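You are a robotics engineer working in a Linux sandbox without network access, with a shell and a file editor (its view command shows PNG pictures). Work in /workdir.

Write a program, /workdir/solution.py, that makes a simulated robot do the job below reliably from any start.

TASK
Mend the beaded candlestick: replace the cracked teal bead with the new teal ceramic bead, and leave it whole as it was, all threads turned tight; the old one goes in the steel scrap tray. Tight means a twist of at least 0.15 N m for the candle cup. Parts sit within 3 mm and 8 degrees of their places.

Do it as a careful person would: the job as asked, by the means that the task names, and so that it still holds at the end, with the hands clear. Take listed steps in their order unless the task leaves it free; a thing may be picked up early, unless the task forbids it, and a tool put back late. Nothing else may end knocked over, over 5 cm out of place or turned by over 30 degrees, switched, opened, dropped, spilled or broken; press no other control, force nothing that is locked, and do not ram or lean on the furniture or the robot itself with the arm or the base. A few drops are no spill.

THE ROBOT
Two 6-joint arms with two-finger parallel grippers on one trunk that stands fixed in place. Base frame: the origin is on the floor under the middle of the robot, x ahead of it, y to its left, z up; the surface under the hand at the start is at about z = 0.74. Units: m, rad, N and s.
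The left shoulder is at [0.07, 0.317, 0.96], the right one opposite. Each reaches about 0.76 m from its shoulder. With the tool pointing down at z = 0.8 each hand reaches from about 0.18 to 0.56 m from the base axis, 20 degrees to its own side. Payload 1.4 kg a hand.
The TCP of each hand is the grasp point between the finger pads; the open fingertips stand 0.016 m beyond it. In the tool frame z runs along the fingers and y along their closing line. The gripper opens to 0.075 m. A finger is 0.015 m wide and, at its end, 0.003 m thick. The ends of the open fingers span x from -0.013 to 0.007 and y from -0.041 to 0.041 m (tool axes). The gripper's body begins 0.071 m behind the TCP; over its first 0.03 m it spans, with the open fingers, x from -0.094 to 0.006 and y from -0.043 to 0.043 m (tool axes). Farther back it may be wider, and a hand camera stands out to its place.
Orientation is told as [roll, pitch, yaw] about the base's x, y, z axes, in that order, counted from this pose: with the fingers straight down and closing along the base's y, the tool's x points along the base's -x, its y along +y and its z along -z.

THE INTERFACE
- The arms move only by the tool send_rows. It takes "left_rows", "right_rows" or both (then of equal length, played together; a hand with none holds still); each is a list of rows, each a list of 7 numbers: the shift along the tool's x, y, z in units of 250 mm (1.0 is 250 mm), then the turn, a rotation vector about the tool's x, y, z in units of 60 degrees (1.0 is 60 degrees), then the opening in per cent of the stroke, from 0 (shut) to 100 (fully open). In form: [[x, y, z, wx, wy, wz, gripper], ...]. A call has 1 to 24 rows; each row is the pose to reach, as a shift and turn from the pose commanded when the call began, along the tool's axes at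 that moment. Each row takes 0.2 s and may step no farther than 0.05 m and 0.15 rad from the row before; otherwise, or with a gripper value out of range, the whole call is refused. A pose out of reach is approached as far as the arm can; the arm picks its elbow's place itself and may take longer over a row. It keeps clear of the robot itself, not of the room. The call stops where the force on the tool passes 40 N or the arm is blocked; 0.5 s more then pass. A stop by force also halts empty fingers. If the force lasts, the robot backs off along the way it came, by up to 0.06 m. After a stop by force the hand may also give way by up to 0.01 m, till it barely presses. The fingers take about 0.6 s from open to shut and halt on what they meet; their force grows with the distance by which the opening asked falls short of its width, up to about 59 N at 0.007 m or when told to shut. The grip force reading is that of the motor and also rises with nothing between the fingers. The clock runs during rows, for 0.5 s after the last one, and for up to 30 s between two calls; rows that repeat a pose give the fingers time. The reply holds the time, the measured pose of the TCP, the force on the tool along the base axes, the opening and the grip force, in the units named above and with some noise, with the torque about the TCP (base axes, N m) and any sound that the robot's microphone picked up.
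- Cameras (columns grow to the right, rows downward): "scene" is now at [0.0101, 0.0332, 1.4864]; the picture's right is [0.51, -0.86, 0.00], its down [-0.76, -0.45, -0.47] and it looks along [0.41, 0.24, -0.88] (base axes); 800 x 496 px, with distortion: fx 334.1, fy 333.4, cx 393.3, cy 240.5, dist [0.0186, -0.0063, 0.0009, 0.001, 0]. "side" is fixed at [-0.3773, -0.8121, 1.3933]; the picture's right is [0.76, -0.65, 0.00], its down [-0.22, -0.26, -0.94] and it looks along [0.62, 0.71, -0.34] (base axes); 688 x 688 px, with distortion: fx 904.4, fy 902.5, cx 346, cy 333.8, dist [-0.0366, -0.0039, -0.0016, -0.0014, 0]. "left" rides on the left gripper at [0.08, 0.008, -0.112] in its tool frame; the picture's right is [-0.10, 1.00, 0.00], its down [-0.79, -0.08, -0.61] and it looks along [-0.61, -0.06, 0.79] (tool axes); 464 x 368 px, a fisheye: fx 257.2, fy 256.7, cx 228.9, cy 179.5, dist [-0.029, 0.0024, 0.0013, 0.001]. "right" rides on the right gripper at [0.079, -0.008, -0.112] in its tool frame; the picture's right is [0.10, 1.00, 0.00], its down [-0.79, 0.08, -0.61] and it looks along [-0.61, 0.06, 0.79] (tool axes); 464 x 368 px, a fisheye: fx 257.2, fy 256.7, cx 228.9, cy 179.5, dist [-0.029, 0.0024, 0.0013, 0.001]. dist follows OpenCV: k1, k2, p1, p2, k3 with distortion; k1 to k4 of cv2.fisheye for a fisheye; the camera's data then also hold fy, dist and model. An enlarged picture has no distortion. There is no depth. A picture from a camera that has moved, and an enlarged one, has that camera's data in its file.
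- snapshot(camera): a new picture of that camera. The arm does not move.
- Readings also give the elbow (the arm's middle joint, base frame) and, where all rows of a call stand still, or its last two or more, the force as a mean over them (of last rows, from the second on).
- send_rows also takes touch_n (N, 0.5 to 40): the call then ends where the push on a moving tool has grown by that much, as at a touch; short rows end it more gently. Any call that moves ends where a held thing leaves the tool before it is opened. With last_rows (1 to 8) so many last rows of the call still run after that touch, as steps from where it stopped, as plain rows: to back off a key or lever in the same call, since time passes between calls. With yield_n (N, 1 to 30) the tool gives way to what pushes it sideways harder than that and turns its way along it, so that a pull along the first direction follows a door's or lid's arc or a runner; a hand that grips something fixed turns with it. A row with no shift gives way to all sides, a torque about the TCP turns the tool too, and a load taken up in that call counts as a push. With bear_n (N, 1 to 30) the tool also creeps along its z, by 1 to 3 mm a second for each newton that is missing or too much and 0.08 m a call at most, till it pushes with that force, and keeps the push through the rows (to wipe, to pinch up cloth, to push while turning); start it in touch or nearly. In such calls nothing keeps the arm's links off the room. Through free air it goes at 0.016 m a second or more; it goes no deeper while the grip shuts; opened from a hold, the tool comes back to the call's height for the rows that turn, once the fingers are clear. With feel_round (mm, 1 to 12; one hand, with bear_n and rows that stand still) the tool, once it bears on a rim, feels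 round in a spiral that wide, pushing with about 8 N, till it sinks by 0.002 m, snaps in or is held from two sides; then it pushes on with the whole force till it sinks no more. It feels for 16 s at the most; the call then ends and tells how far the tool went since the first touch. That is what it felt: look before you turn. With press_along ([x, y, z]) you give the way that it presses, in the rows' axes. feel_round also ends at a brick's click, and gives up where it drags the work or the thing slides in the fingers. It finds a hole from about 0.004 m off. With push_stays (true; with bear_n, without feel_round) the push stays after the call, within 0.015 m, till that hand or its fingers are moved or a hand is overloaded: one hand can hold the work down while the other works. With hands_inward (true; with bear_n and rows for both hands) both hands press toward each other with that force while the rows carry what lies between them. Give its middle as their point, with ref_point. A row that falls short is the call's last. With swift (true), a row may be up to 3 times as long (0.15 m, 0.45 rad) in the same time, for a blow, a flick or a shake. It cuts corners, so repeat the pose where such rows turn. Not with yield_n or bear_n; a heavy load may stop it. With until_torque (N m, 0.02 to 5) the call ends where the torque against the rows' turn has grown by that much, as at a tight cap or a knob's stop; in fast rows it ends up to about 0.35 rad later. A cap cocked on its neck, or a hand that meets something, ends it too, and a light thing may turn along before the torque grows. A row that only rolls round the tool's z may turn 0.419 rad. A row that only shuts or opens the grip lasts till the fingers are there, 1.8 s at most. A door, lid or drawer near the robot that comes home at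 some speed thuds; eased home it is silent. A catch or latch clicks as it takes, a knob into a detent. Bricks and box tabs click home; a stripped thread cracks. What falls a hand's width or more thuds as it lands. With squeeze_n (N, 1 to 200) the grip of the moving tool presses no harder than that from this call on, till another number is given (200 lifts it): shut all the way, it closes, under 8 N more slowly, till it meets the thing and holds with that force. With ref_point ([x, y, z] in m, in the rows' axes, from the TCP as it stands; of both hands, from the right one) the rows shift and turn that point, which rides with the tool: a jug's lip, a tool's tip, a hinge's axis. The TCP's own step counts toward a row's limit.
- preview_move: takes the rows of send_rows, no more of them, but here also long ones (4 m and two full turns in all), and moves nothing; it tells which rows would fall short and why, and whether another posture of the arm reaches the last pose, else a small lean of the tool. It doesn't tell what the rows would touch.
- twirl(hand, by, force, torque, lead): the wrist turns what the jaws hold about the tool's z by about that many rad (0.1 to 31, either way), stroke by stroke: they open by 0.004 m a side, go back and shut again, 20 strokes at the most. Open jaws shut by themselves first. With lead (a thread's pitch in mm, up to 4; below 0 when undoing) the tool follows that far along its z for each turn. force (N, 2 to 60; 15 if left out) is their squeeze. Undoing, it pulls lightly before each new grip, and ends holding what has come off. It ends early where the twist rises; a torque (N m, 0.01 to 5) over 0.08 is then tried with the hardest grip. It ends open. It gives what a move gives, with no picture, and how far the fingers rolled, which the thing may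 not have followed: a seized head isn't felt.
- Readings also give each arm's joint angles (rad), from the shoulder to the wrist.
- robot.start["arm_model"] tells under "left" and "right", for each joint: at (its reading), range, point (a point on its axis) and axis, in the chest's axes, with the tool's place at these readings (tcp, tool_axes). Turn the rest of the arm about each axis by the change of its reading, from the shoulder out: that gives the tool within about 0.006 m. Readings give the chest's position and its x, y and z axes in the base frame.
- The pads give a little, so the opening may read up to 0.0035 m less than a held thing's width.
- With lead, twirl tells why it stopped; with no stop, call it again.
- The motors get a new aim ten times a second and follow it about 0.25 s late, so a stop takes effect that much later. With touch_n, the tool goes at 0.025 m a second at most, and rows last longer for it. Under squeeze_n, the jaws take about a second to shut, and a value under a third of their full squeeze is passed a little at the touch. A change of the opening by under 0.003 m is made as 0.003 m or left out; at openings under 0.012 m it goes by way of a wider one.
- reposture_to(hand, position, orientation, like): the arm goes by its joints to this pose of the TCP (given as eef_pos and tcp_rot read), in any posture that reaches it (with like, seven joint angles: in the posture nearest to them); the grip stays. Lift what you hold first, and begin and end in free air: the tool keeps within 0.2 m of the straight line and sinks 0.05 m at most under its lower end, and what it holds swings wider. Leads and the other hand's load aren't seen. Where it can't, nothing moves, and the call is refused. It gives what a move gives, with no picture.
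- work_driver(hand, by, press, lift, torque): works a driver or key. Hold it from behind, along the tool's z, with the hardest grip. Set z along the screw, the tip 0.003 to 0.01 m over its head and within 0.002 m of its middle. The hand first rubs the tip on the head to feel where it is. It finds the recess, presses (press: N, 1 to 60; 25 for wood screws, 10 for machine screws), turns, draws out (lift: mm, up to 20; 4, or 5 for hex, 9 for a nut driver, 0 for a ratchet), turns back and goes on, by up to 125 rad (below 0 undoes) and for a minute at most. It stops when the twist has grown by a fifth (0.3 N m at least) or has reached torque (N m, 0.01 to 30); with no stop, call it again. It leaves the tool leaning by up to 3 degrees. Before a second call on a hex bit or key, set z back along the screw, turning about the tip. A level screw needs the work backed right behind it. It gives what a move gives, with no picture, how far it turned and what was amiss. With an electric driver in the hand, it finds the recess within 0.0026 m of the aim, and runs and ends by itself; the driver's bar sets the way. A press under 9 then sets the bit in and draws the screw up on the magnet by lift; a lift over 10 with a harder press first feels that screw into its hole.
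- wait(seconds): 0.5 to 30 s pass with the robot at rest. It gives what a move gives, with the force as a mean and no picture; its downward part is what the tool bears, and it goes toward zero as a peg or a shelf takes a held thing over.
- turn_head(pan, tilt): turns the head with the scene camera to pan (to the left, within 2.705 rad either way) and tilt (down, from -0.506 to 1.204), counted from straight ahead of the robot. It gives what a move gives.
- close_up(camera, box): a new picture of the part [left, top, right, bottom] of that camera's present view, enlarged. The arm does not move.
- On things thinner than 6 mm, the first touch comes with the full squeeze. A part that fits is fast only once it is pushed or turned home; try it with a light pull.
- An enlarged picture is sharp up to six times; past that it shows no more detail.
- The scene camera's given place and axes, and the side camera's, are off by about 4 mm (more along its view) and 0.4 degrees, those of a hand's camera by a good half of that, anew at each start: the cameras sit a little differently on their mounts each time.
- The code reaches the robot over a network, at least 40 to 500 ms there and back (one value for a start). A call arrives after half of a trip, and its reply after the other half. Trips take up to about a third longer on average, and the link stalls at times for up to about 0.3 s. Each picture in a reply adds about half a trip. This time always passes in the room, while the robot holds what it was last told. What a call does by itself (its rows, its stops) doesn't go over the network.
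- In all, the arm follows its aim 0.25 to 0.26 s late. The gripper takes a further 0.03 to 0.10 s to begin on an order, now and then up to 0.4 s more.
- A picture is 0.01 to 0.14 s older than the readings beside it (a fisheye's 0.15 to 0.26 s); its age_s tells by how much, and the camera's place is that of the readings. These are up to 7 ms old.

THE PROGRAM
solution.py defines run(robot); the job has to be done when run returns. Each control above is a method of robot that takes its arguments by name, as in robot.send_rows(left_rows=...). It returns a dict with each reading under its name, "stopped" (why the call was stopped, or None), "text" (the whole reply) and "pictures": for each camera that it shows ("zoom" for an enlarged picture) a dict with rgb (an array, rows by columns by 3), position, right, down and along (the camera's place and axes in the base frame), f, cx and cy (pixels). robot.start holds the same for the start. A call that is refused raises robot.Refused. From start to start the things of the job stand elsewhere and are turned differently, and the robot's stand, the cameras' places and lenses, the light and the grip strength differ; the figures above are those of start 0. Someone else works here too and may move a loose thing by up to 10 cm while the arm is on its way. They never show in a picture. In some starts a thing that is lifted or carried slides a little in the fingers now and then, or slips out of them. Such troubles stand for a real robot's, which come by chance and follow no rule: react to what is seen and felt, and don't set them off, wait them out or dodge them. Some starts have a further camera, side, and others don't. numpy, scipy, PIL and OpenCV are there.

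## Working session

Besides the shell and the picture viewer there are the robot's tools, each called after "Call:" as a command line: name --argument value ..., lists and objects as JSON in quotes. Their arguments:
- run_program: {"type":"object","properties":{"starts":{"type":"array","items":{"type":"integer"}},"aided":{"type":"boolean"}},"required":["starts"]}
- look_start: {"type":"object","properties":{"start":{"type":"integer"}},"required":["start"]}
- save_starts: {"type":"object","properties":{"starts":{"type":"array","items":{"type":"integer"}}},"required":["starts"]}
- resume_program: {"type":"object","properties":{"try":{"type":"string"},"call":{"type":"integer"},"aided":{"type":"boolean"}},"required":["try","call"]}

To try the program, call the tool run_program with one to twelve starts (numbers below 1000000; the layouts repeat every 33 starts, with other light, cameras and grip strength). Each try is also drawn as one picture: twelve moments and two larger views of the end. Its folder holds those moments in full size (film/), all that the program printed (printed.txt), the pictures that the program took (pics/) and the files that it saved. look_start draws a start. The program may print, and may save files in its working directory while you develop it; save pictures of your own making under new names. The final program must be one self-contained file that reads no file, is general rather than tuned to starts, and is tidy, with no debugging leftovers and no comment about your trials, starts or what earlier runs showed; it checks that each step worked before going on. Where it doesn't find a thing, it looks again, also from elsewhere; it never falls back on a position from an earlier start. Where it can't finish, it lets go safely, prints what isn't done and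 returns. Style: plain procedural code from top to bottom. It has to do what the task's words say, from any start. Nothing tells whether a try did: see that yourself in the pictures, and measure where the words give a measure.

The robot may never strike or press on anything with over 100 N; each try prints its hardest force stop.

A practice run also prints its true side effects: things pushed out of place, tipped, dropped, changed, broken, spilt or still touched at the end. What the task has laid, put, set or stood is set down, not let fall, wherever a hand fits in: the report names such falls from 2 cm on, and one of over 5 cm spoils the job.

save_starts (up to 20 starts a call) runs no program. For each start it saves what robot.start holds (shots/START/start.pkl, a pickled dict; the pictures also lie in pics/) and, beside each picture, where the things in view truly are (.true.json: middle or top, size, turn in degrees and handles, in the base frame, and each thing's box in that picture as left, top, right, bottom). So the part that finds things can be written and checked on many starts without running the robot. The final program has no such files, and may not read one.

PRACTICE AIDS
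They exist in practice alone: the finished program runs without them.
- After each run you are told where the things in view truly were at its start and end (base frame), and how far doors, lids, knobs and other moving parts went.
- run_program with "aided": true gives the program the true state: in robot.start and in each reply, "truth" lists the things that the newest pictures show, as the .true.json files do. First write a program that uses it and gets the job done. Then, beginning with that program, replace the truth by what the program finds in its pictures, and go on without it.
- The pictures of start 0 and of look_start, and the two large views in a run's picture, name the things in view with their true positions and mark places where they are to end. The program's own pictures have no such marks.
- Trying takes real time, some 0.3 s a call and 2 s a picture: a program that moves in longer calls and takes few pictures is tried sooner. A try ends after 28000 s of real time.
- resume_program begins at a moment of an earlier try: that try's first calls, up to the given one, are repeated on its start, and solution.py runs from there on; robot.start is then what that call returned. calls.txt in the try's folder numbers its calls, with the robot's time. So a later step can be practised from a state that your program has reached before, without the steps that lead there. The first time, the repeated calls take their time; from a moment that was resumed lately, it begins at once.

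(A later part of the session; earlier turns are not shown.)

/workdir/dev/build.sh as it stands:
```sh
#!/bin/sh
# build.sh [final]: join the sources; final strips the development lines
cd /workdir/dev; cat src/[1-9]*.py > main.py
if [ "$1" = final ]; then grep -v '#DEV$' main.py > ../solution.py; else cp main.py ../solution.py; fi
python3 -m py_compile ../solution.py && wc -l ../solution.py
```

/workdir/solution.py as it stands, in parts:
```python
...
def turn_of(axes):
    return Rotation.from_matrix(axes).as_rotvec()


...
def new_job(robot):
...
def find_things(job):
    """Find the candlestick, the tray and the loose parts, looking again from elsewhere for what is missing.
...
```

```bash
cd /workdir; cat dev/src/4_bench.py; cat dev/dbg.py
```

```text
# ---------------------------------------------------------------- the bench from above

def disc(radius):
    return cv2.getStructuringElement(cv2.MORPH_ELLIPSE, (2 * int(radius / CELL) + 1,) * 2)


def depth_inside(mask):
    return cv2.distanceTransform(mask.astype(np.uint8), cv2.DIST_L2, 5) * CELL


def share_under(mask, kernel):
    return cv2.filter2D(mask.astype(np.float32), -1, kernel.astype(np.float32) / kernel.sum())


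def look_down(job, arm=None):
    """A new picture, from the head or an arm's hand, laid out on the table's plane with the bare wood marked."""
    camera = arm.name if arm else "scene"
    wait_till_still(job)
    pic = dict(call(job, "snapshot", camera=camera)["pictures"][camera])
    pic = hand_view(arm, pic) if arm else pic
    top = sample(pic["rgb"], project(pic, np.dstack([GRID, np.full(GRID.shape[:2], job.table)])))
    top = cv2.GaussianBlur(top, (0, 0), 1.0)
    blue, green, light = tints(top)
    core = (np.abs(GRID - [0.42, 0]) < [0.15, 0.4]).all(2) & (blue < -0.2) & (light > 150)
    if core.sum() < 1000:
        raise Mishap("the bench is not in view")
    core &= light > 0.6 * np.percentile(light[core], 90)
    light = light / np.median(light[core])
    wood = (blue - np.median(blue[core]) < 0.19) & (np.abs(green - np.median(green[core]) - 0.02) < 0.16) & (light > 0.55)
    grey = ~wood & (np.abs(green) < 0.25) & (np.abs(blue) < 0.3) & (light > 0.33)
    return SimpleNamespace(arm=arm, pic=pic, top=top, light=light, wood=wood, grey=grey)


def map_bench(job, view):
    """Find the free bench top, and the large things at its back, which rise steeply from their near edges."""
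    _, labels, stats, _ = cv2.connectedComponentsWithStats(cv2.erode(view.wood.astype(np.uint8), disc(0.008)))
    bare = cv2.dilate((labels == 1 + stats[1:, cv2.CC_STAT_AREA].argmax()).astype(np.uint8), disc(0.008))
    beyond = depth_inside(depth_inside(bare == 0) < 0.075) < 0.075
    large = beyond & (cv2.blur(view.light, (15, 15)) > 0.55)
    large = (bare == 0) & (depth_inside(~large) < 0.035) & (large | ~beyond)
    sight = GRID - view.pic["position"][:2]
    ahead = GRID + 0.02 * sight / np.linalg.norm(sight, axis=2, keepdims=True)
    near_edges = ~large & (sample(depth_inside(large), (ahead - GRID[0, 0])[..., ::-1] / CELL) > 0.009)
    heights = np.minimum(2.4 * depth_inside(~near_edges), 0.27)
    tall = (large & (depth_inside(large) < 0.14))[::5, ::5]
    job.bench = SimpleNamespace(room=depth_inside(~(beyond | large)), tall=np.c_[GRID[::5, ::5][tall], heights[::5, ::5][tall]])
    dbg.surveyed(job, view)  #DEV


def views(job):
    """Views of the bench, one after another: from the head with the arms out of the way, then from the hands."""
    for pan in (0.0, 0.3, -0.3):
        for arm in job.arms:
            tuck(arm)
        job.moved_at = call(job, "turn_head", pan=pan, tilt=1.0)["t"]
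        view = look_down(job)
        if pan == 0:
            map_bench(job, view)
        yield view
    for arm in job.arms:
        take_turn(arm)
        for bearing in np.array([-0.7, -0.25, 0.25]) * np.sign(arm.points[0, 1]):
            place = arm.points[0, :2] + 0.33 * np.array([np.cos(bearing), np.sin(bearing)])
            travel(arm, np.r_[place, job.table + 0.24], facing(bearing), STROKE)
            yield look_down(job, arm)


def room_at(job, places):
    """Distance from places to the bench's edge or to the large things that stand on it."""
    cells = (np.reshape(places, (1, -1, 3))[..., :2] - GRID[0, 0]) / CELL
    return sample(job.bench.room, cells[..., ::-1])[0]


def under(job, view, cell, height):
    """The place on the table under a thing that is seen in this cell and is so high."""
    seen, eye = GRID.reshape(-1, 2)[cell], view.pic["position"]
    return np.r_[seen + (eye[:2] - seen) * height / (eye[2] - job.table), job.table]


def peaks(job, view, mask, radius, height):
    """Places on the bench where a mask holds a round patch of this radius, the clearest first."""
    match = share_under(mask, disc(radius)) - 0.5 * share_under(mask, disc(radius + 0.015))
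    cells = np.flatnonzero((match == cv2.dilate(match, disc(0.025))) & (match > 0.1))
    places = []
    for cell in sorted(cells, key=lambda cell: -match.flat[cell]):
        place = under(job, view, cell, height)
        if room_at(job, place)[0] > 0 and all(apart(place, other) > 0.015 for other in places):
            places.append(place)
    return places


def view_zoom(job, view, shape, place):
    points = extent(shape, place)
    if view.arm:
        return hand_zoom(view.arm, points, 0.025)
    return zoom(job, "scene", view.pic, widened(points, 0.02), 100)


def spot_stick(job, view):
    """Look for the candlestick wherever its blue or its red bead may be."""
    shape, guesses = stick_shape(job.stack, with_beads=True), []
    for name in {"blue", "red"} & set(job.stack):
        height = seat(job.stack[:job.stack.index(name)]) + PARTS[name].height / 2
        guesses += peaks(job, view, has_colour(view.top, name), 0.014, height)[:4]
    rough = [fit(view.pic, shape, guess, reach=0.02, rise=0.002, spread=2) for guess in guesses]
    for guess in sorted(rough, key=lambda found: -found.score)[:3]:
        found = fit(view_zoom(job, view, shape, guess.place), shape, guess.place, reach=0.02, rise=0.003, tilt=0.01)
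        dbg.log('spot stick', np.round(found.place * 1000, 1), '%.2f %.2f' % (guess.score, found.score), len(rough))  #DEV
        if found.score > 0.42:
            job.stick = np.r_[found.place[:2], job.table]
            return True
    return False


def spot_tray(job, view):
    """The tray is a grey rectangle with wood all round it. What is neither hides it and does not count."""
    scale = 1 / (1 - TRAY[2] / (view.pic["position"][2] - job.table))
    cells, best = np.dstack(np.mgrid[-44:45, -44:45]) * CELL, (0.0,)
    for yaw in np.arange(0, np.pi, np.pi / 18):
        outside = (np.abs(cells @ turn(UP * yaw)[:2, :2]) - scale * TRAY[:2] / 2).max(2)
        match = job.bench.room > 0.03
        for kernel, right in ((outside < -0.002, view.grey), (np.abs(outside - 0.01) < 0.007, view.wood)):
            match = match * share_under(right, kernel) / np.maximum(share_under(view.grey | view.wood, kernel), 0.5)
        best = max(best, (match.max(), yaw, match.argmax()))
    dbg.log('spot tray', np.round(under(job, view, best[2], TRAY[2]) * 1000, 1), np.round(np.degrees(best[1])), '%.2f' % best[0])  #DEV
    if best[0] > 0.6:
        job.tray = (under(job, view, best[2], TRAY[2]), turn(UP * best[1]))
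    return best[0] > 0.6


def in_tray(job, name):
    middle, axes = job.tray
    return name in job.loose and (np.abs((job.loose[name] - middle) @ axes)[:2] < TRAY[:2] / 2 - 0.008).all()


def on_stick(job, view, place):
    """Whether what is seen at a place is really the candlestick's foot or one of the parts on its rod."""
    if job.stick is None:
        return False
    ray = view.pic["position"] - place - UP * 0.012
    trail = place + ray * np.linspace(0, seat(job.stack) - 0.012, 20)[:, None] / ray[2]
    return apart(place, job.stick) < 0.035 or apart(trail, job.stick).min() < 0.018


def note_part(job, name, found):
    job.loose[name] = np.r_[spot_of(name, found)[:2], job.table]
    job.lying.pop(name, None)
    if tilt_of(name, found.axes[:, 2]) > STANDING:
        job.lying[name] = found.axes


def likely_places(job, view, name):
    """Where a patch of the part's size has its colour or stands out from the wood."""
    part = PARTS[name]
    plain = np.where(job.bench.room[..., None] > 0, view.top, np.median(view.top[view.wood], 0)).astype(np.uint8)
    odd = np.linalg.norm(plain - cv2.medianBlur(plain, 31).astype(np.float32), axis=2) > 35
    coloured = has_colour(view.top, part.colour)
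    mask = {"brass": 0.6 * odd + 0.4 * coloured - ~(coloured | view.wood), "white": 1.0 * (coloured & ~view.wood)}
    return peaks(job, view, mask.get(part.colour, coloured), part.radius, part.height / 2)


def spot_part(job, view, name, guesses, known):
    """Look closely at each guess for a loose part, leaving out the parts whose places are known."""
    def free(place):
        return not on_stick(job, view, place) and all(apart(place, job.loose[other]) > 0.022 for other in known)

    for guess in [guess for guess in guesses if free(guess) and in_view(view.pic, guess[None])[0]][:6]:
        found = fit_resting(view_zoom(job, view, part_shape(name), guess), name, guess, 0.015, 0.003, spread=4)
        dbg.log('spot', name, np.round(guess * 1000), len(guesses), found and np.round(spot_of(name, found) * 1000, 1))  #DEV
        if found and free(spot_of(name, found)):
            note_part(job, name, found)
            return True
    return False


def find_things(job):
    """Find the candlestick, the tray and the loose parts, looking again from elsewhere for what is missing.

    The parts that are still at their places come first, so that the two teal beads are not mixed up.
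    """
    known, stick, tray = [], False, False
    for view in views(job):
        stick, tray = stick or spot_stick(job, view), tray or spot_tray(job, view)
        for name, place in list(job.loose.items()):
            if name not in known + [job.lost] and place is not None and spot_part(job, view, name, [place], known):
                known.append(name)
        for name in sorted(job.loose, key=lambda name: name == job.lost):
            if stick and name not in known and spot_part(job, view, name, likely_places(job, view, name), known):
                known.append(name)
        missing = ["candlestick"] * (not stick) + ["tray"] * (not tray)
        missing += [f"{name} part" for name in job.loose if name not in known]
        if not missing:
            job.lost = None
            return
    raise Stuck(f"the {missing[0]} is nowhere to be seen")


# ---------------------------------------------------------------- finding room

def obstacles(job, without=None):
    """What the hand has to keep clear of, as upright columns: x, y, radius and height."""
    columns = [(0.145, y, 0.025, 0.16) for y in np.arange(-0.4, 0.41, 0.02)]
    columns += [(x, y, 0.01, height) for x, y, height in job.bench.tall]
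    for name, place in job.loose.items():
        if name != without:
            part = PARTS[name]
            columns.append((*place[:2], part.radius, 2 * part.radius if name in job.lying else part.height))
    if without != "stick":
        columns += [(*job.stick[:2], radius, height) for radius, height in
                    ((0.051, 0.011), (0.04, 0.018), (0.024, max(seat(job.stack), ROD_TOP)))]
    middle, axes = job.tray
    rim = np.c_[CIRCLE[::3] / np.abs(CIRCLE[::3]).max(1, keepdims=True), np.zeros(32)] * TRAY / 2
    columns += [(x, y, 0.002, TRAY[2]) for x, y, _ in rim @ axes.T + middle]
    return np.array(columns)


def clearance(job, columns, tcp, axes, gap):
    """The least distance from the hand to the columns and the table. The hand is a set of balls: x, y, z, radius."""
    y = gap / 2 / MM
    half = np.array([(0, y + 2, 10, 6), (-8, y, -6, 13), (-22, y, -35, 22), (-65, y, -58, 20),
                     (-12, 28, -80, 24), (-72, 28, -80, 24)])
    balls = np.r_[half, half * [1, -1, 1, 1], [(-44, 0, -130, 42), (-44, 0, -190, 55), (35, 0, -130, 22),
                                               (88, 0, -122, 34)]] * MM
    middles = balls[:, :3] @ axes.T + tcp
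    heights = middles[:, 2] - job.table
    beside = np.maximum(apart(middles[:, None], columns) - columns[:, 2], 0)
    above = np.maximum(heights[:, None] - columns[:, 3], 0)
    return min((np.hypot(beside, above) - balls[:, 3:]).min(), (heights - balls[:, 3])[balls[:, 2] < -0.02].min())


def room_for(arm, columns, tcp, axes, gap):
    """The least clearance of the hand at a pose and on the way to it; -1 if the arm does not reach."""
    corners = [(tcp, axes)] + way_up(arm, tcp, axes)
    if not all(reaches(arm, *corner) for corner in corners):
        return -1.0
    way = corners[:1] + line(*corners[:2], 0.03, 1.0) + line(*corners[1:], 0.05, 0.3)
    return min(clearance(arm.job, columns, *step, gap) for step in way)


def times_failed(job, tcp, axes):
    """How often a mishap came near this pose."""
    return sum(apart(tcp, place) < 0.03 and np.abs(axes - tool).max() < 0.3 for place, tool in job.shunned)


def best_grip(arm, places, tip, gap, without=None, leans=(0.0,)):
    """The tool axes that take a standing part at each of these places with most room, or None."""
    columns, best = obstacles(arm.job, without), (-np.inf, None)
    for lean in leans:
        for twist in TWISTS:
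            axes = facing(polar(arm, places[0])[0] + twist, lean)
            points = [grip_point(place, tip, axes) for place in places]
            cost = 0.003 * abs(twist) + 0.04 * abs(lean) + 0.012 * times_failed(arm.job, points[0], axes)
            if 0.025 - cost > best[0]:
                room = min(0.025, *[room_for(arm, columns, tcp, axes, gap) for tcp in points])
                if room > 0.005 and room - cost > best[0]:
                    best = (room - cost, axes)
    return best[1]


def free_places(job, radius, cost, without=None):
    """Places on the bench with room for a round thing, the cheapest first, some way apart."""
    places = np.dstack([GRID, np.full(GRID.shape[:2], job.table)])[::6, ::6][job.bench.room[::6, ::6] > radius + 0.02]
    columns = obstacles(job, without)
    places = places[((apart(places[:, None], columns) - columns[:, 2]).min(1) > radius + 0.025)
                    & (apart(places, job.tray[0]) > 0.06)]
    costs = cost(places) + sum(0.1 * (apart(places, place) < 0.04) for place, _ in job.shunned)
    chosen = []
    for place in places[np.argsort(costs)][:np.isfinite(costs).sum()]:
        if len(chosen) < 40 and all(apart(place, other) > 0.02 for other in chosen):
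            chosen.append(place)
    return chosen


"""Development logging only."""
import numpy as np, cv2, os, sys, pickle, time
cv2.setNumThreads(1)
LIVE=os.path.exists('.link')
LOG=open('log.txt','w') if LIVE else sys.stdout
FITS=open('fits.pkl','wb') if LIVE else None
np.set_printoptions(suppress=True,linewidth=200,precision=4)
N=dict(calls=0,pics=0,t=0,last={},fit=0); T0=time.time(); KEEP=[]
def log(*a): print(*a,file=LOG,flush=True)
def called(job,control,reply):
    if time.time()-T0>2400 or reply.get('t',0)>1500: log('WATCHDOG'); raise SystemExit('watchdog')
    N['calls']+=1; N['t']=reply.get('t',0); N['pics']+=len(reply.get('pictures') or {})
    for p in (reply.get('pictures') or {}).values(): p['call']=N['calls']
    if reply.get('pictures'):
        for t in reply.get('truth') or []:
            if 'centre' not in t: continue
            k=t['name']+(' hi' if t['name']=='brass spacer' and not 0.79<t['centre'][2]<0.796 else ''); v=(np.array(t['centre']),t['tilt'],t['yaw']); o=N['last'].get(k)
            if o is None or np.linalg.norm(v[0]-o[0])>0.006 or abs(v[1]-o[1])>2 or (k in('candlestick foot','candle cup') and abs(v[2]-o[2])>4):
                log('      TRUE',k,v[0],'tilt',v[1],'yaw',v[2]); N['last'][k]=v
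def moved(arm,now,goal,reply,options):
    p,R=now; n=arm.name; extra=[l for l in reply['text'].split('\n') if not l.startswith(('left','right','chest','head','t:','stopped','truth'))]
    log('    #%d t%.0f %s p%s e%s a%.1f y%.0f F%s Tz%.2f g%.1f/%.0f %s %s %s'%(N['calls'],N['t'],n[0],np.round(p*1000,1),np.round((p-goal[0])*1000,1),np.degrees(np.linalg.norm(R[:,2]-goal[1][:,2])),np.degrees(np.arctan2(-R[0,1],R[1,1])),np.round(reply[n+'_wrist_force']).astype(int),reply[n+'_wrist_torque'][2],reply[n+'_finger_gap']*1000,reply[n+'_finger_force'],options or '',(reply['stopped'] or '')[:300],extra or ''))
    if np.linalg.norm(p-goal[0])>0.015: log('  TEXT',[l for l in reply['text'].split('\n') if not l.startswith(('left_','right_','chest','head','t:','truth'))])
def fitted(pic,shape,guess,guess_axes,found,pixels,worth,reach,rise,tilt):
    rec=dict(call=pic.get('call'),pic={k:v for k,v in pic.items() if isinstance(k,str) and k!='rgb'},shape=shape,guess=guess,guess_axes=guess_axes,place=found.place,axes=found.axes,score=found.score,pixels=pixels.astype(np.float32),worth=worth.astype(np.float32),reach=reach,rise=rise,tilt=tilt)
    if FITS: pickle.dump(rec,FITS); FITS.flush()
    else: KEEP.append(rec)
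def rested(name,fits,holes,merits):
    k=np.argsort(merits)[::-1][:4]
    log('   rests',name,' | '.join('%s s%.2f h%.2f'%(np.round(fits[i].axes[:,2],2),fits[i].score,holes[i]) for i in k),'|| up s%.2f h%.2f'%(fits[0].score,holes[0]))
DROPS={}
def begin(job,g):
    """development only: let go of parts in the air to practise the recovery"""
    if not DROPS: return
    travel=g['travel']; left=dict(DROPS); g['MOST_MISHAPS']=30; g['MOST_STEPS']=120
    def dropping(arm,tcp,axes,gap=None):
        if arm.held and left.get(arm.held,0)>0 and g['apart'](tcp,job.stick)>0.05 and g['pose'](arm)[0][2]>job.table+0.15:
            left[arm.held]-=1; p,R=g['pose'](arm); rng=np.random.default_rng(int(job.now['t']*10))
            d=np.r_[(tcp-p)[:2],0]; d*=min(1,0.13/np.linalg.norm(d)); y=g['yaw_and_lean'](R)[0]
            g['move'](arm,p+d,g['facing'](y,rng.uniform(.1,.5)),0.02)
            g['move'](arm,p+d-[0,0,rng.uniform(.03,.1)],None,0.02)
            log('   (test drop)'); g['play'](arm,[g['pose'](arm)]*3,[.075]*3); g['play'](arm,[g['pose'](arm)]*5,[0.]*5)
        return travel(arm,tcp,axes,gap)
    g['travel']=dropping
def surveyed(job,v):
    bench=job.bench.room>0; o=v.top.copy(); o[~bench]=o[~bench]//2+np.uint8([0,0,100]); o[bench&~v.wood]=o[bench&~v.wood]//2+np.uint8([127,0,127])
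    for x,y,h in job.bench.tall: cv2.circle(o,(int(round((y+.7)/.0025)),int(round((x-.15)/.0025))),1,(255,int(255*(1-h/.27)),0),-1)
    N['map']=o[::-1,::-1]
    if LIVE: cv2.imwrite('map%d.png'%N['calls'],np.r_[v.top[::-1,::-1],o[::-1,::-1]][...,::-1]); log('survey real %.0f cpu %.0f'%(time.time()-T0,time.process_time()))
def aftermath(job,g):
    try:
        for a in job.arms: g['call'](job,'snapshot',camera=a.name)
        if not any(a.held for a in job.arms): g['survey'](job)
    except Exception as e: log('aftermath',e)

MEASURE=False
def measure_twist(job,arm,g):
    if not MEASURE: return
    h=g['regrip_cup'](arm,-0.3); tcp=g['pose'](arm)[0]; T=[]
    g['play'](arm,[g['pose'](arm)]*8,bear_n=18)
    for k in range(14):
        p,R=g['pose'](arm); y=g['yaw_and_lean'](R)[0]
        r=g['call'](job,'send_rows',**{arm.name+'_rows':[[0,0,0,0,0,-0.07,0]]*3}); T.append((round(np.degrees(g['yaw_and_lean'](g['pose'](arm)[1])[0]),1),r[arm.name+'_wrist_torque'][2],r[arm.name+'_wrist_force'][2]))
    log('UNDO',' '.join('%.0f:%.2f(%.0f)'%t for t in T))
    g['play'](arm,[g['pose'](arm)]*5,bear_n=1)
    g['release'](arm,0.047); g['move'](arm,job.stick+g['UP']*0.21)
    g['screw_tight'](arm)
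```

```bash
cd /workdir; head -c 29000 dev/src/5_steps.py
```

```text
# ---------------------------------------------------------------- picking and placing

def open_gap(name):
    return min(PARTS[name].width + 0.018, STROKE)


def loose_grip(job, name, spot, axes):
    """The TCP's place and the opening for taking a loose part. One that lies is taken at its waist."""
    if name not in job.lying:
        return grip_point(spot, PARTS[name].tip, axes), open_gap(name)
    part_axes = job.lying[name]
    waist = base_place(name, spot, part_axes) + part_axes[:, 2] * PARTS[name].waist
    return grip_point(spot, waist[2] - spot[2] - 0.01, axes), width_across(name, part_axes, axes) + 0.016


def pick_up(arm, name, axes):
    """Take a part from the table, homing in on it with the hand's camera.

    Returns False if it rests otherwise than was thought, so that the grip has to be planned anew.
    """
    job, shape = arm.job, part_shape(name)
    spot, part_axes = job.loose[name], job.lying.get(name, np.eye(3))
    dbg.log('== pick', name, arm.name, np.round(spot * 1000), np.round(yaw_and_lean(axes), 2), np.round(part_axes[:, 2], 2))  #DEV
    take_turn(arm)
    tcp, gap = loose_grip(job, name, spot, axes)
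    travel(arm, tcp + UP * HOVER, axes, gap)
    if arm.tips is None:
        find_fingertips(arm)
    rise = 0.002 if arm.sightings else 0.008
    found = fit_resting(hand_zoom(arm, extent(shape, spot), 0.025), name, spot, 0.025, rise)
    if found is None:
        raise Mishap(f"the {name} part is not where it was")
    note_part(job, name, found)
    dbg.log('   at', np.round(spot_of(name, found) * 1000, 1), np.round(found.axes[:, 2], 2))  #DEV
    if tilt_of(name, job.lying.get(name, np.eye(3))[:, 2] @ part_axes) > 0.25 or apart(job.loose[name], spot) > 0.025:
        return False
    tcp = loose_grip(job, name, spot_of(name, found), axes)[0]
    if apart(tcp, pose(arm)[0]) > 0.004:
        move(arm, np.r_[tcp[:2], pose(arm)[0][2]], axes)
    settle(arm, tcp + UP * 0.012, axes, 0.004)
    pic = hand_zoom(arm, extent(shape, found.place, found.axes), 0.006)
    found = fit(pic, shape, found.place, found.axes, reach=0.006, rise=rise, tilt=0.03)
    dbg.log('   at', np.round(spot_of(name, found) * 1000, 1), np.round(found.axes[:, 2], 2))  #DEV
    if not is_part(pic, name, found, 0.33):
        raise Mishap(f"the {name} part is not where it was")
    settle(arm, loose_grip(job, name, spot_of(name, found), axes)[0], axes, 0.0015)
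    shut(arm, name, found.place, found.axes if name in job.lying else np.eye(3))
    del job.loose[name]
    return True


def set_down(arm, place, axes):
    """Lower the held part onto a place until it bears there, and let it go."""
    job, name = arm.job, arm.held
    dbg.log('== set', name, arm.name, np.round(place * 1000), np.round(yaw_and_lean(axes), 2))  #DEV
    travel(arm, grip_point(place, PARTS[name].tip, axes) + UP * HOVER, axes)
    see_held(arm, hand_zoom(arm, held_extent(arm), 0.012))
    points = held_extent(arm)
    lowest = min(points[:, 2].min(), extent(finger_shape(arm.width), *pose(arm))[:, 2].min() - 0.001)
    goal = pose(arm)[0] + place - np.r_[points.mean(0)[:2], lowest]
    move(arm, goal + UP * 0.008, axes, 0.015)
    move(arm, goal - UP * 0.001, axes, 0.004)
    job.loose[name], job.lying[name] = place, axes @ arm.grasp[1]
    if tilt_of(name, job.lying[name][:, 2]) < (STANDING if name == "cup" else 0.8):
        del job.lying[name]
    release(arm, arm.width + 0.012)
    move(arm, goal + UP * 0.05, axes, 0.015)


def tilts_left(name, held_axis):
    """For each lean of the hand, the tilt of a part that has this axis in the tool frame."""
    return np.array([tilt_of(name, facing(0.0, lean) @ held_axis) for lean in SWINGS])


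def put_by(arm, taker):
    """Stand the held part as upright as may be on a free place where the taker's upright hand can have it."""
    job, name = arm.job, arm.held
    part, onward = PARTS[name], job.tray[0] if name == "old" else job.stick

    def cost(places):
        distance = polar(taker, places)[1]
        awkward = np.maximum(0, distance - 0.41) + np.maximum(0, 0.28 - distance) + np.maximum(0, 0.28 - places[:, 0])
        crowding = sum(np.maximum(0, 0.1 - apart(places, other)) for other in job.loose.values())
        hemmed = np.maximum(0, 0.08 - room_at(job, places))
        way = (apart(places, pose(arm)[0]) + apart(places, onward)) / 2
        usable = (apart(places, job.stick) > 0.11) & (distance < 0.47) & (places[:, 0] > 0.23)
        usable &= polar(arm, places)[1] < 0.6
        return np.where(usable, way + 3 * crowding + 2 * awkward + 2 * hemmed, np.inf)

    places = free_places(job, part.radius, cost)
    for k in np.argsort(tilts_left(name, arm.grasp[1][:, 2]) + 0.1 * np.abs(SWINGS))[:4]:
        for place in places:
            axes = best_grip(arm, [place], part.tip, arm.width + 0.012, leans=[SWINGS[k]])
            if axes is not None and best_grip(taker, [place], part.tip, open_gap(name)) is not None:
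                return set_down(arm, place, axes)
    raise Stuck(f"there is no room to set the {name} part down")


def bring(taker, name):
    """Take a part that lies on its side, or is out of the taker's upright reach, and stand it on a better place."""
    job, plans = taker.job, []
    spot, axis = job.loose[name], job.lying.get(name, np.eye(3))[:, 2]
    for arm in job.arms:
        bearing, twists = polar(arm, spot)[0], TWISTS
        if abs(axis[2]) < 0.94:
            twists = np.arctan2(axis[1], axis[0]) - bearing + np.arange(-4, 5) * np.pi / 2
        for axes in [facing(bearing + twist, lean) for twist in twists if abs(twist) < 1.75 for lean in SWINGS]:
            yaw, lean = yaw_and_lean(axes)
            cost = (tilts_left(name, axes.T @ axis).min() + 0.2 * abs(lean) + 0.02 * abs(yaw - bearing)
                    + 0.15 * (arm is not job.worker) + 0.3 * times_failed(job, spot, axes))
            plans.append((cost, arm, axes))
    columns = obstacles(job, name)
    for least in (0.005, -0.005):
        for _, arm, axes in sorted(plans, key=lambda plan: plan[0]):
            tcp, gap = loose_grip(job, name, spot, axes)
            if room_for(arm, columns, tcp, axes, gap) > least:
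                if pick_up(arm, name, axes):
                    put_by(arm, taker)
                return
    raise Stuck(f"no hand reaches the {name} part")


def fetch(arm, name):
    """Take a loose part with the hand upright, or else bring that a step nearer. Returns whether it is held."""
    job = arm.job
    axes = None if name in job.lying else best_grip(arm, [job.loose[name]], PARTS[name].tip, open_gap(name), name)
    if axes is None:
        bring(arm, name)
        return False
    return pick_up(arm, name, axes)


def tray_place(arm):
    """A place in the tray and tool axes with which this arm gets the old bead there, or None."""
    middle, tray_axes = arm.job.tray
    toward = tray_axes.T @ np.r_[arm.points[0, :2] - middle[:2], 0]
    for room, leans in (([0, 0, 0], LEANS[:4]), ([0.02, 0.012, 0], LEANS), ([0, 0, 0], LEANS[4:])):
        place = middle + tray_axes @ np.clip(toward, np.negative(room), room) + UP * 0.002
        axes = best_grip(arm, [place], PARTS["old"].tip, PARTS["old"].width + 0.012, "old", leans)
        if axes is not None:
            return place, axes
    return None


def tray_arm(job):
    """The arm that takes the old bead to the tray."""
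    for arm in sorted(job.arms, key=lambda arm: arm is not job.worker):
        if tray_place(arm):
            return arm
    raise Stuck("no hand reaches the tray")


def put_in_tray(arm):
    """Set the held bead down in the tray, or where the other arm can take it there."""
    job = arm.job
    if tray_arm(job) is arm:
        place, axes = tray_place(arm)
        travel(arm, *way_up(arm, grip_point(place, PARTS["old"].tip, axes), axes)[1])
        if not spot_tray(job, look_down(job, arm)):
            raise Mishap("the tray is not where it was")
    if tray_arm(job) is arm:
        set_down(arm, *tray_place(arm))
    else:
        put_by(arm, tray_arm(job))


# ---------------------------------------------------------------- the whole candlestick

def shift_stick(arm, goal):
    """Carry the whole candlestick by its cup, just clear of the table."""
    job, cup_base = arm.job, seat(arm.job.stack[:-1])
    dbg.log('== shift stick', np.round(job.stick * 1000), np.round(goal * 1000))  #DEV
    tip = cup_base + PARTS["cup"].tip
    axes = best_grip(arm, [job.stick, goal], tip, open_gap("cup"), "stick", LEANS)
    if axes is None:
        raise Stuck("the hand does not reach the candlestick")
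    take_turn(arm)
    travel(arm, grip_point(job.stick, tip, axes) + UP * 0.04, axes, STROKE)
    if arm.tips is None:
        find_fingertips(arm)
    for height in (0.012, 0.0):
        found = look_at_whole_stick(arm)[1]
        cup = found.place + found.axes[:, 2] * cup_base
        job.stick = cup - UP * cup_base
        settle(arm, grip_point(job.stick, tip, axes) + UP * height, axes, 0.004 if height else 0.0015)
    shut(arm, "cup", cup)
    job.home = job.stick if job.home is None else job.home
    start, shift = pose(arm)[0], np.r_[(goal - job.stick)[:2], 0]
    move(arm, start + UP * 0.012, axes, 0.004)
    move(arm, start + shift + UP * 0.009, axes, 0.01)
    move(arm, start + shift - UP * 0.001, axes, 0.003)
    job.stick = job.stick + shift
    release(arm, STROKE)
    move(arm, start + shift + UP * 0.04, axes, 0.015)
    found = look_at_whole_stick(arm)[1]
    job.stick = found.place + (found.axes[:, 2] - UP) * cup_base


def bring_near(arm):
    """Bring the candlestick to where the upright hand can work over it."""
    job = arm.job

    def cost(places):
        distance = polar(arm, places)[1]
        crowding = sum(np.maximum(0, 0.13 - apart(places, other)) for other in job.loose.values())
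        usable = (distance < WORK_RADIUS - 0.012) & (distance > 0.27) & (places[:, 0] > 0.26)
        return np.where(usable, apart(places, job.stick) + crowding, np.inf)

    columns = obstacles(job, "stick")
    for place in free_places(job, 0.05, cost, "stick"):
        way = np.linspace(job.stick, place, 12)[3:]
        if (apart(way[:, None], columns) - columns[:, 2]).min() > 0.06:
            return shift_stick(arm, place)
    raise Stuck("there is no room for the candlestick within reach")


def learn_arm(arm):
    """Calibrate the arm on the candlestick, seen with the wrist rolled three ways."""
    job = arm.job
    take_turn(arm)
    arm.offsets, arm.sightings = np.zeros(6), []
    for twist in (0.0, 1.1, -1.1):
        travel(arm, job.stick + UP * 0.215, over_rod(arm, twist + 0.6 * spare_twist(job)), STROKE)
        if arm.tips is None:
            find_fingertips(arm)
        pic, found = look_at_whole_stick(arm)
        point = found.place + 0.12 * found.axes[:, 2] - pic["position"]
        arm.sightings.append((read_pose(arm), camera_axes(pic) @ point, camera_axes(pic) @ found.axes[:, 2]))
        job.stick, misfit = calibrate(arm)
    if arm.tips is None or misfit > 2:
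        arm.tips = None
        raise Mishap("the views of the candlestick do not agree")
    job.table, job.learnt = job.stick[2], True


# ---------------------------------------------------------------- on the rod

def over_rod(arm, twist):
    """Tool axes for work on the rod."""
    return facing(polar(arm, arm.job.stick)[0] + twist)


def spare_twist(job):
    """A wrist roll that changes with each mishap at the candlestick, so that the next try has another view."""
    return (0.0, 0.5, -0.5)[sum(apart(place, job.stick) < 0.03 for place, _ in job.shunned) % 3]


def see_top_part(arm, name, height, reach=0.008):
    """Look at the candlestick and at the part whose base is at about this height on its rod."""
    job = arm.job
    stick = extent(stick_shape([]), job.stick)
    pic = hand_zoom(arm, np.r_[stick, extent(part_shape(name), job.stick + UP * height)], reach)
    foot = see_stick(arm, pic, reach, raised(PARTS[name].solids, height))
    found = fit(pic, part_shape(name), foot + UP * height, reach=0.005, tilt=0.01)
    dbg.log('   top', name, np.round((found.place - foot) * 1000, 2), 'expected %.1f' % (height * 1000))  #DEV
    is_there = apart(found.place, foot) < 0.004 and abs(found.place[2] - foot[2] - height) < 0.005
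    return found.place if is_part(pic, name, found) and is_there else None


def see_cup(arm, reach=0.008):
    """The cup's place on the rod. Its height over the foot's base is noted."""
    place = see_top_part(arm, "cup", arm.job.cup_height, reach)
    if place is None:
        raise Mishap("the cup is not on the rod")
    arm.job.cup_height = place[2] - arm.job.stick[2]
    return place


def twist_to(arm, tcp, twist, rise=0.0, step=0.2, **options):
    """Roll the hand about the upright through tcp. Returns whether it was stopped early."""
    start, end = yaw_and_lean(pose(arm)[1])[0], polar(arm, tcp)[0] + twist
    count = int(np.clip(np.ceil(abs(end - start) / step), 1, 24))
    end = start + np.clip(end - start, -count * step, count * step)
    stopped = play(arm, [(tcp + UP * rise * k / count, facing(start + (end - start) * k / count))
                         for k in range(1, count + 1)], **options)
    if "bear_n" in options and not stopped:
        play(arm, [pose(arm)] * 5, bear_n=1)
    return stopped


def regrip_cup(arm, twist):
    """Let the cup go, roll the wrist back and take it anew. Returns the cup's height on the rod."""
    job, tip = arm.job, PARTS["cup"].tip
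    if arm.held:
        release(arm, open_gap("cup"))
        clear = grip_point(job.stick + UP * job.cup_height, tip + 0.004, FINGERS_DOWN)
        move(arm, clear)
        twist_to(arm, clear, twist, step=0.3, swift=True)
    else:
        take_turn(arm)
        travel(arm, job.stick + UP * CRUISE, over_rod(arm, twist), STROKE)
        move(arm, grip_point(see_cup(arm, 0.025), tip + 0.004, FINGERS_DOWN), over_rod(arm, twist), 0.015)
    place = see_cup(arm)
    settle(arm, grip_point(place, tip, FINGERS_DOWN), over_rod(arm, twist), 0.002)
    shut(arm, "cup", place)
    return job.cup_height


def unscrew_cup(arm):
    """Undo the cup stroke by stroke until it lifts off. While it is tight, the foot is pressed onto the table."""
    lead, heights = PITCH * HALF_TWIST / np.pi, []
    for _ in range(24):
        heights.append(regrip_cup(arm, -HALF_TWIST))
        if heights[-1] > THREAD_START - 0.0004 and lifts_off(arm, heights[-1]):
            return
        loose = heights[-1] > heights[0] + 0.0002 or heights[-1] > THREAD_START - 0.004
        dbg.log('unscrew', len(heights), '%.2f' % (heights[-1] * 1000), loose)  #DEV
        stopped = twist_to(arm, pose(arm)[0], HALF_TWIST, lead, **({"until_torque": 0.08} if loose else {"bear_n": 15}))
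        stalled = loose and len(heights) > 1 and heights[-1] < heights[-2] + 0.2 * lead
        if (stopped or stalled or heights[-1] + lead > THREAD_START - 0.0001) and lifts_off(arm, heights[-1] + lead):
            return
    raise Stuck("the cup does not come off")


def lifts_off(arm, height):
    """Try the cup with a light pull. If the foot would come along, set it back."""
    start = pose(arm)[0]
    move(arm, start + UP * 0.008, step=0.003)
    if pose(arm)[0][2] > start[2] + 0.004:
        place = see_top_part(arm, "cup", height + 0.0065)
        if place is not None and place[2] - arm.job.stick[2] > height + 0.003:
            return True
    move(arm, pose(arm)[0] - UP * 0.008, step=0.003)
    return False


def grip_on_rod(arm, name):
    """Take the top bead of the stack, low ones so high up that the rod stays clear of the palm."""
    job, axes = arm.job, over_rod(arm, spare_twist(arm.job))
    height = seat(job.stack[:-1])
    tip = max(PARTS[name].tip, ROD_TOP - PALM - FINGERTIP - height + 0.001)
    take_turn(arm)
    travel(arm, job.stick + UP * 0.19, axes, open_gap(name))
    for reach, above in ((0.025, 0.012), (0.006, 0.0)):
        place = see_top_part(arm, name, height, reach)
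        if place is None:
            raise Mishap(f"the {name} part is not on the rod")
        place[2] = job.stick[2] + height
        if apart(place, pose(arm)[0]) > 0.004:
            move(arm, np.r_[place[:2], pose(arm)[0][2]], axes)
        settle(arm, grip_point(place, tip, axes) + UP * above, axes, 0.004 if above else 0.0015)
    shut(arm, name, place)


def take_off(arm):
    """Take the top part off the rod: the old bead to the tray, the others to a place near by."""
    job, name = arm.job, arm.job.stack[-1]
    dbg.log('== take off', name)  #DEV
    if name == "cup":
        unscrew_cup(arm)
    else:
        grip_on_rod(arm, name)
    job.stack.pop()
    move(arm, np.r_[pose(arm)[0][:2], job.table + CRUISE - 0.005], step=0.012)
    if name == "old":
        put_in_tray(arm)
    else:
        put_by(arm, arm)


def see_over_rod(arm):
    """How far the held part's base is from the top of the rod."""
    job = arm.job
    pic = hand_zoom(arm, np.r_[extent(stick_shape([]), job.stick), held_extent(arm)], 0.015)
    found = see_held(arm, pic)
    if found is None or found.axes[2, 2] < np.cos(0.1):
        raise Mishap(f"the {arm.held} part does not sit straight in the fingers")
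    grown = [s + [0.003, 0] for s in PARTS[arm.held].solids]
    foot = see_stick(arm, pic, 0.022, raised(grown, found.place[2] - job.stick[2]))
    dbg.log('   over', np.round((found.place - foot - UP * ROD_TOP) * 1000, 1))  #DEV
    return found.place - foot - UP * ROD_TOP


def onto_rod(arm, axes, depth):
    """Line the held part up over the rod and lower it by so much onto it."""
    job = arm.job
    travel(arm, job.stick + UP * (ROD_TOP + 0.016) - axes @ arm.grasp[0], axes)
    for nudge in (0.0, 0.0, 0.0015, -0.0015):
        aim = axes[:, 0] * nudge + UP * 0.006
        for _ in range(4):
            miss = see_over_rod(arm) - aim
            if np.linalg.norm(miss[:2]) < 0.001 and abs(miss[2]) < 0.011:
                break
            move(arm, pose(arm)[0] - miss, axes)
            miss = np.zeros(3)
        hover = pose(arm)[0] - miss
        move(arm, hover - UP * (0.006 + depth), axes, 0.003)
        miss = see_over_rod(arm)
        if miss[2] < -0.003 and np.linalg.norm(miss[:2]) < 0.004:
            return miss
        move(arm, hover + UP * 0.003, axes)
    raise Mishap(f"the {arm.held} part does not go onto the rod")


def put_on(arm):
    """Lower the held part down the rod to its seat. The cup stays in the hand, on its thread."""
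    job, name = arm.job, arm.held
    dbg.log('== put on', name)  #DEV
    if name == "cup":
        onto_rod(arm, over_rod(arm, HALF_TWIST), ROD_TOP - THREAD_START + 0.001)
        job.stack.append(name)
        job.cup_height = THREAD_START
        return
    axes, height = over_rod(arm, spare_twist(job)), seat(job.stack)
    miss = onto_rod(arm, axes, 0.008)
    goal = pose(arm)[0] - miss + UP * (height - ROD_TOP)
    goal[2] = max(goal[2], job.stick[2] + ROD_TOP - PALM)
    move(arm, goal + UP * 0.004, axes, 0.012)
    move(arm, goal, axes, 0.004)
    job.lost, job.loose[name] = name, job.stick
    release(arm, arm.width + 0.012)
    move(arm, np.r_[goal[:2], job.table + 0.19], axes, 0.02)
    if not found_on_rod(arm):
        raise Mishap(f"the {name} part has not come to its seat")


def found_on_rod(arm):
    """Look whether the part that last left the fingers sits on the rod, and if so add it to the stack."""
    job, name = arm.job, arm.job.lost
    height = THREAD_START if name == "cup" else seat(job.stack)
    if see_top_part(arm, name, height, 0.015) is None:
        return False
    job.stack.append(name)
    del job.loose[name]
    job.lost, job.cup_height = None, THREAD_START
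    return True


def screw_tight(arm):
    """Run the cup down its thread, and tighten it while pressing the foot onto the table."""
    job, lead = arm.job, PITCH * HALF_TWIST / np.pi
    home, heights = seat(job.stack[:-1]), []
    for _ in range(30):
        heights.append(job.cup_height if arm.held and not heights else regrip_cup(arm, HALF_TWIST))
        dbg.log('screw', len(heights), '%.2f' % (heights[-1] * 1000))  #DEV
        if len(heights) > 5 and heights[-1] > heights[-5] - lead:
            break
        tcp = pose(arm)[0]
        if heights[-1] > home + lead + 0.0007:
            twist_to(arm, tcp, -HALF_TWIST, -lead - 0.0005, until_torque=0.15)
        elif twist_to(arm, tcp, -HALF_TWIST, -lead, 0.1, until_torque=TIGHT, bear_n=20) and is_tight(arm, home):
            job.tight = True
            release(arm, open_gap("cup"))
            move(arm, job.stick + UP * CRUISE, step=0.015)
            return
    raise Mishap("the cup does not run down its thread and get tight")


def is_tight(arm, home):
    """With a new grip, a tight cup at its seat stops a slow turn almost at once."""
    height = regrip_cup(arm, 0.6)
    start = yaw_and_lean(pose(arm)[1])[0]  #DEV
    stopped = twist_to(arm, pose(arm)[0], -0.6, step=0.05, until_torque=TIGHT - 0.05, bear_n=20)
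    dbg.log('tight?', '%.2f' % (height * 1000), stopped, 'turned %.2f' % (start - yaw_and_lean(pose(arm)[1])[0]))  #DEV
    return stopped and abs(height - home) < 0.0012


# ---------------------------------------------------------------- the job

def empty_hand(arm):
    """Get the hand off the candlestick, and stand what it holds on the table."""
    job = arm.job
    if arm.held == "cup" and "cup" in job.stack:
        move(arm, np.r_[pose(arm)[0][:2], job.table + job.cup_height + arm.grasp[0][2]], step=0.004)
        release(arm, STROKE)
    if job.stick is not None and apart(pose(arm)[0], job.stick) < 0.03:
        move(arm, np.r_[pose(arm)[0][:2], max(pose(arm)[0][2], job.table + CRUISE)], step=0.012)
    if arm.held:
        put_by(arm, arm)


def take_stock(job):
    """At the start and after a mishap: empty the hands, and look afresh where everything is."""
    for arm in job.arms:
        empty_hand(arm)
    if job.lost and apart(job.loose[job.lost], job.stick) < 0.05:
        take_turn(job.worker)
        travel(job.worker, job.stick + UP * CRUISE, over_rod(job.worker, spare_twist(job)), STROKE)
        found_on_rod(job.worker)
    find_things(job)
    if not job.learnt and job.home is None:
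        job.worker = min(job.arms, key=lambda arm: polar(arm, job.stick)[1])
    job.unsure = False


def next_step(job):
    """Do what the state of the job calls for."""
    arm = job.worker
    if job.unsure:
        take_stock(job)
    elif job.stack == BROKEN and polar(arm, job.stick)[1] > WORK_RADIUS + 0.025 * job.learnt:
        bring_near(arm)
    elif not job.learnt:
        learn_arm(arm)
    elif "old" in job.stack:
        take_off(arm)
    elif not in_tray(job, "old"):
        arm = tray_arm(job)
        if fetch(arm, "old"):
            put_in_tray(arm)
    elif job.stack != MENDED:
        if fetch(arm, MENDED[len(job.stack)]):
            put_on(arm)
    elif not job.tight:
        screw_tight(arm)
        dbg.measure_twist(job, arm, globals())  #DEV
    elif job.home is not None:
        if apart(job.stick, job.home) > 0.015:
            shift_stick(arm, np.r_[job.home[:2], job.table])
        job.home = None
    else:
        find_things(job)
        job.done = in_tray(job, "old")


def give_up(job, reason):
    """Set down what is held, take the hands away, and tell what is left to do."""
    for arm in job.arms:
        for step in (empty_hand, tuck):
            try:
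                step(arm)
            except (Mishap, Stuck) as trouble:
                print(f"The {arm.name} hand could not get clear: {trouble}.")
    left = ["the cracked bead is not in the tray"] * (job.tray is None or not in_tray(job, "old"))
    left += ["the candlestick is not rebuilt with the new bead"] * (job.stack != MENDED)
    left += ["the cup is not tight"] * (not job.tight)
    print(f"Not done, because {reason}: {', '.join(left) or 'the last check is open'}.")
    dbg.log('!! STUCK', reason)  #DEV


def run(robot):
    job, mishaps = new_job(robot), 0
    dbg.begin(job, globals())  #DEV
    for _ in range(MOST_STEPS):
        try:
            next_step(job)
        except Stuck as trouble:
            return give_up(job, trouble)
        except Mishap as mishap:
            dbg.log('!! MISHAP', mishap)  #DEV
            mishaps += 1
            if mishaps > MOST_MISHAPS:
                return give_up(job, mishap)
            print(f"Looking again, because {mishap}.")
            job.unsure, job.shunned = True, job.shunned + ([job.aim] if job.aim else [])
        if job.done:
            return print("Done: the new bead is on, the cup is tight and the cracked bead is in the tray.")
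    return give_up(job, "it takes too many steps")
```

```bash
cd /workdir; tail -c +29001 dev/src/5_steps.py; echo -----; cat dev/x_survey.py
```

```text
-----


def run(robot):
    job = new_job(robot)
    try:
        find_things(job, ["new"])
    except Stuck as e:
        print('STUCK', e)
    pickle = __import__('pickle')
    pickle.dump(dict(pic={k: v for k, v in job.view.pic.items() if isinstance(k, str)}, stick=job.stick, tray=job.tray, loose=job.loose, truth=robot.start.get('truth'), now=job.now.get('truth')), open('survey.pkl', 'wb'))
    T = {t['name']: t for t in robot.start['truth'] + (job.now.get('truth') or [])}
    def d(p, n):
        return np.round((np.array(p)[:2] - np.array(T[n]['centre'])[:2]) * 1000) if p is not None and n in T else None
    print('stick', d(job.stick, 'candlestick foot'), 'tray', d(job.tray[0] if job.tray else None, 'steel scrap tray'), 'new', d(job.loose.get('new'), 'teal ceramic bead'))
```

```bash
cd /workdir; nproc; free -g | head -2; cat > dev/x_survey.py <<'EOF'


def run(robot):
    job = new_job(robot)
    try:
        find_things(job)
    except (Stuck, Mishap) as e:
        print('STUCK', e)
    T = {t['name']: t for t in robot.start['truth'] + (job.now.get('truth') or [])}
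    def d(p, n):
        return np.round((np.array(p)[:2] - np.array(T[n]['centre'])[:2]) * 1000) if p is not None and n in T else None
    print('stick', d(job.stick, 'candlestick foot'), 'tray', d(job.tray[0] if job.tray else None, 'steel scrap tray'), 'new', d(job.loose.get('new'), 'teal ceramic bead'), job.lying.keys(), 't', job.now['t'])
    if job.tray: print('tray yaw', np.degrees(turn_of(job.tray[1])[2]) % 180, T['steel scrap tray']['yaw'] % 180)
EOF
sh dev/build.sh; cat dev/x_survey.py >> solution.py
```

```text
2
               total        used        free      shared  buff/cache   available
Mem:               3           0           3           0           0           3
1559 ../solution.py
```

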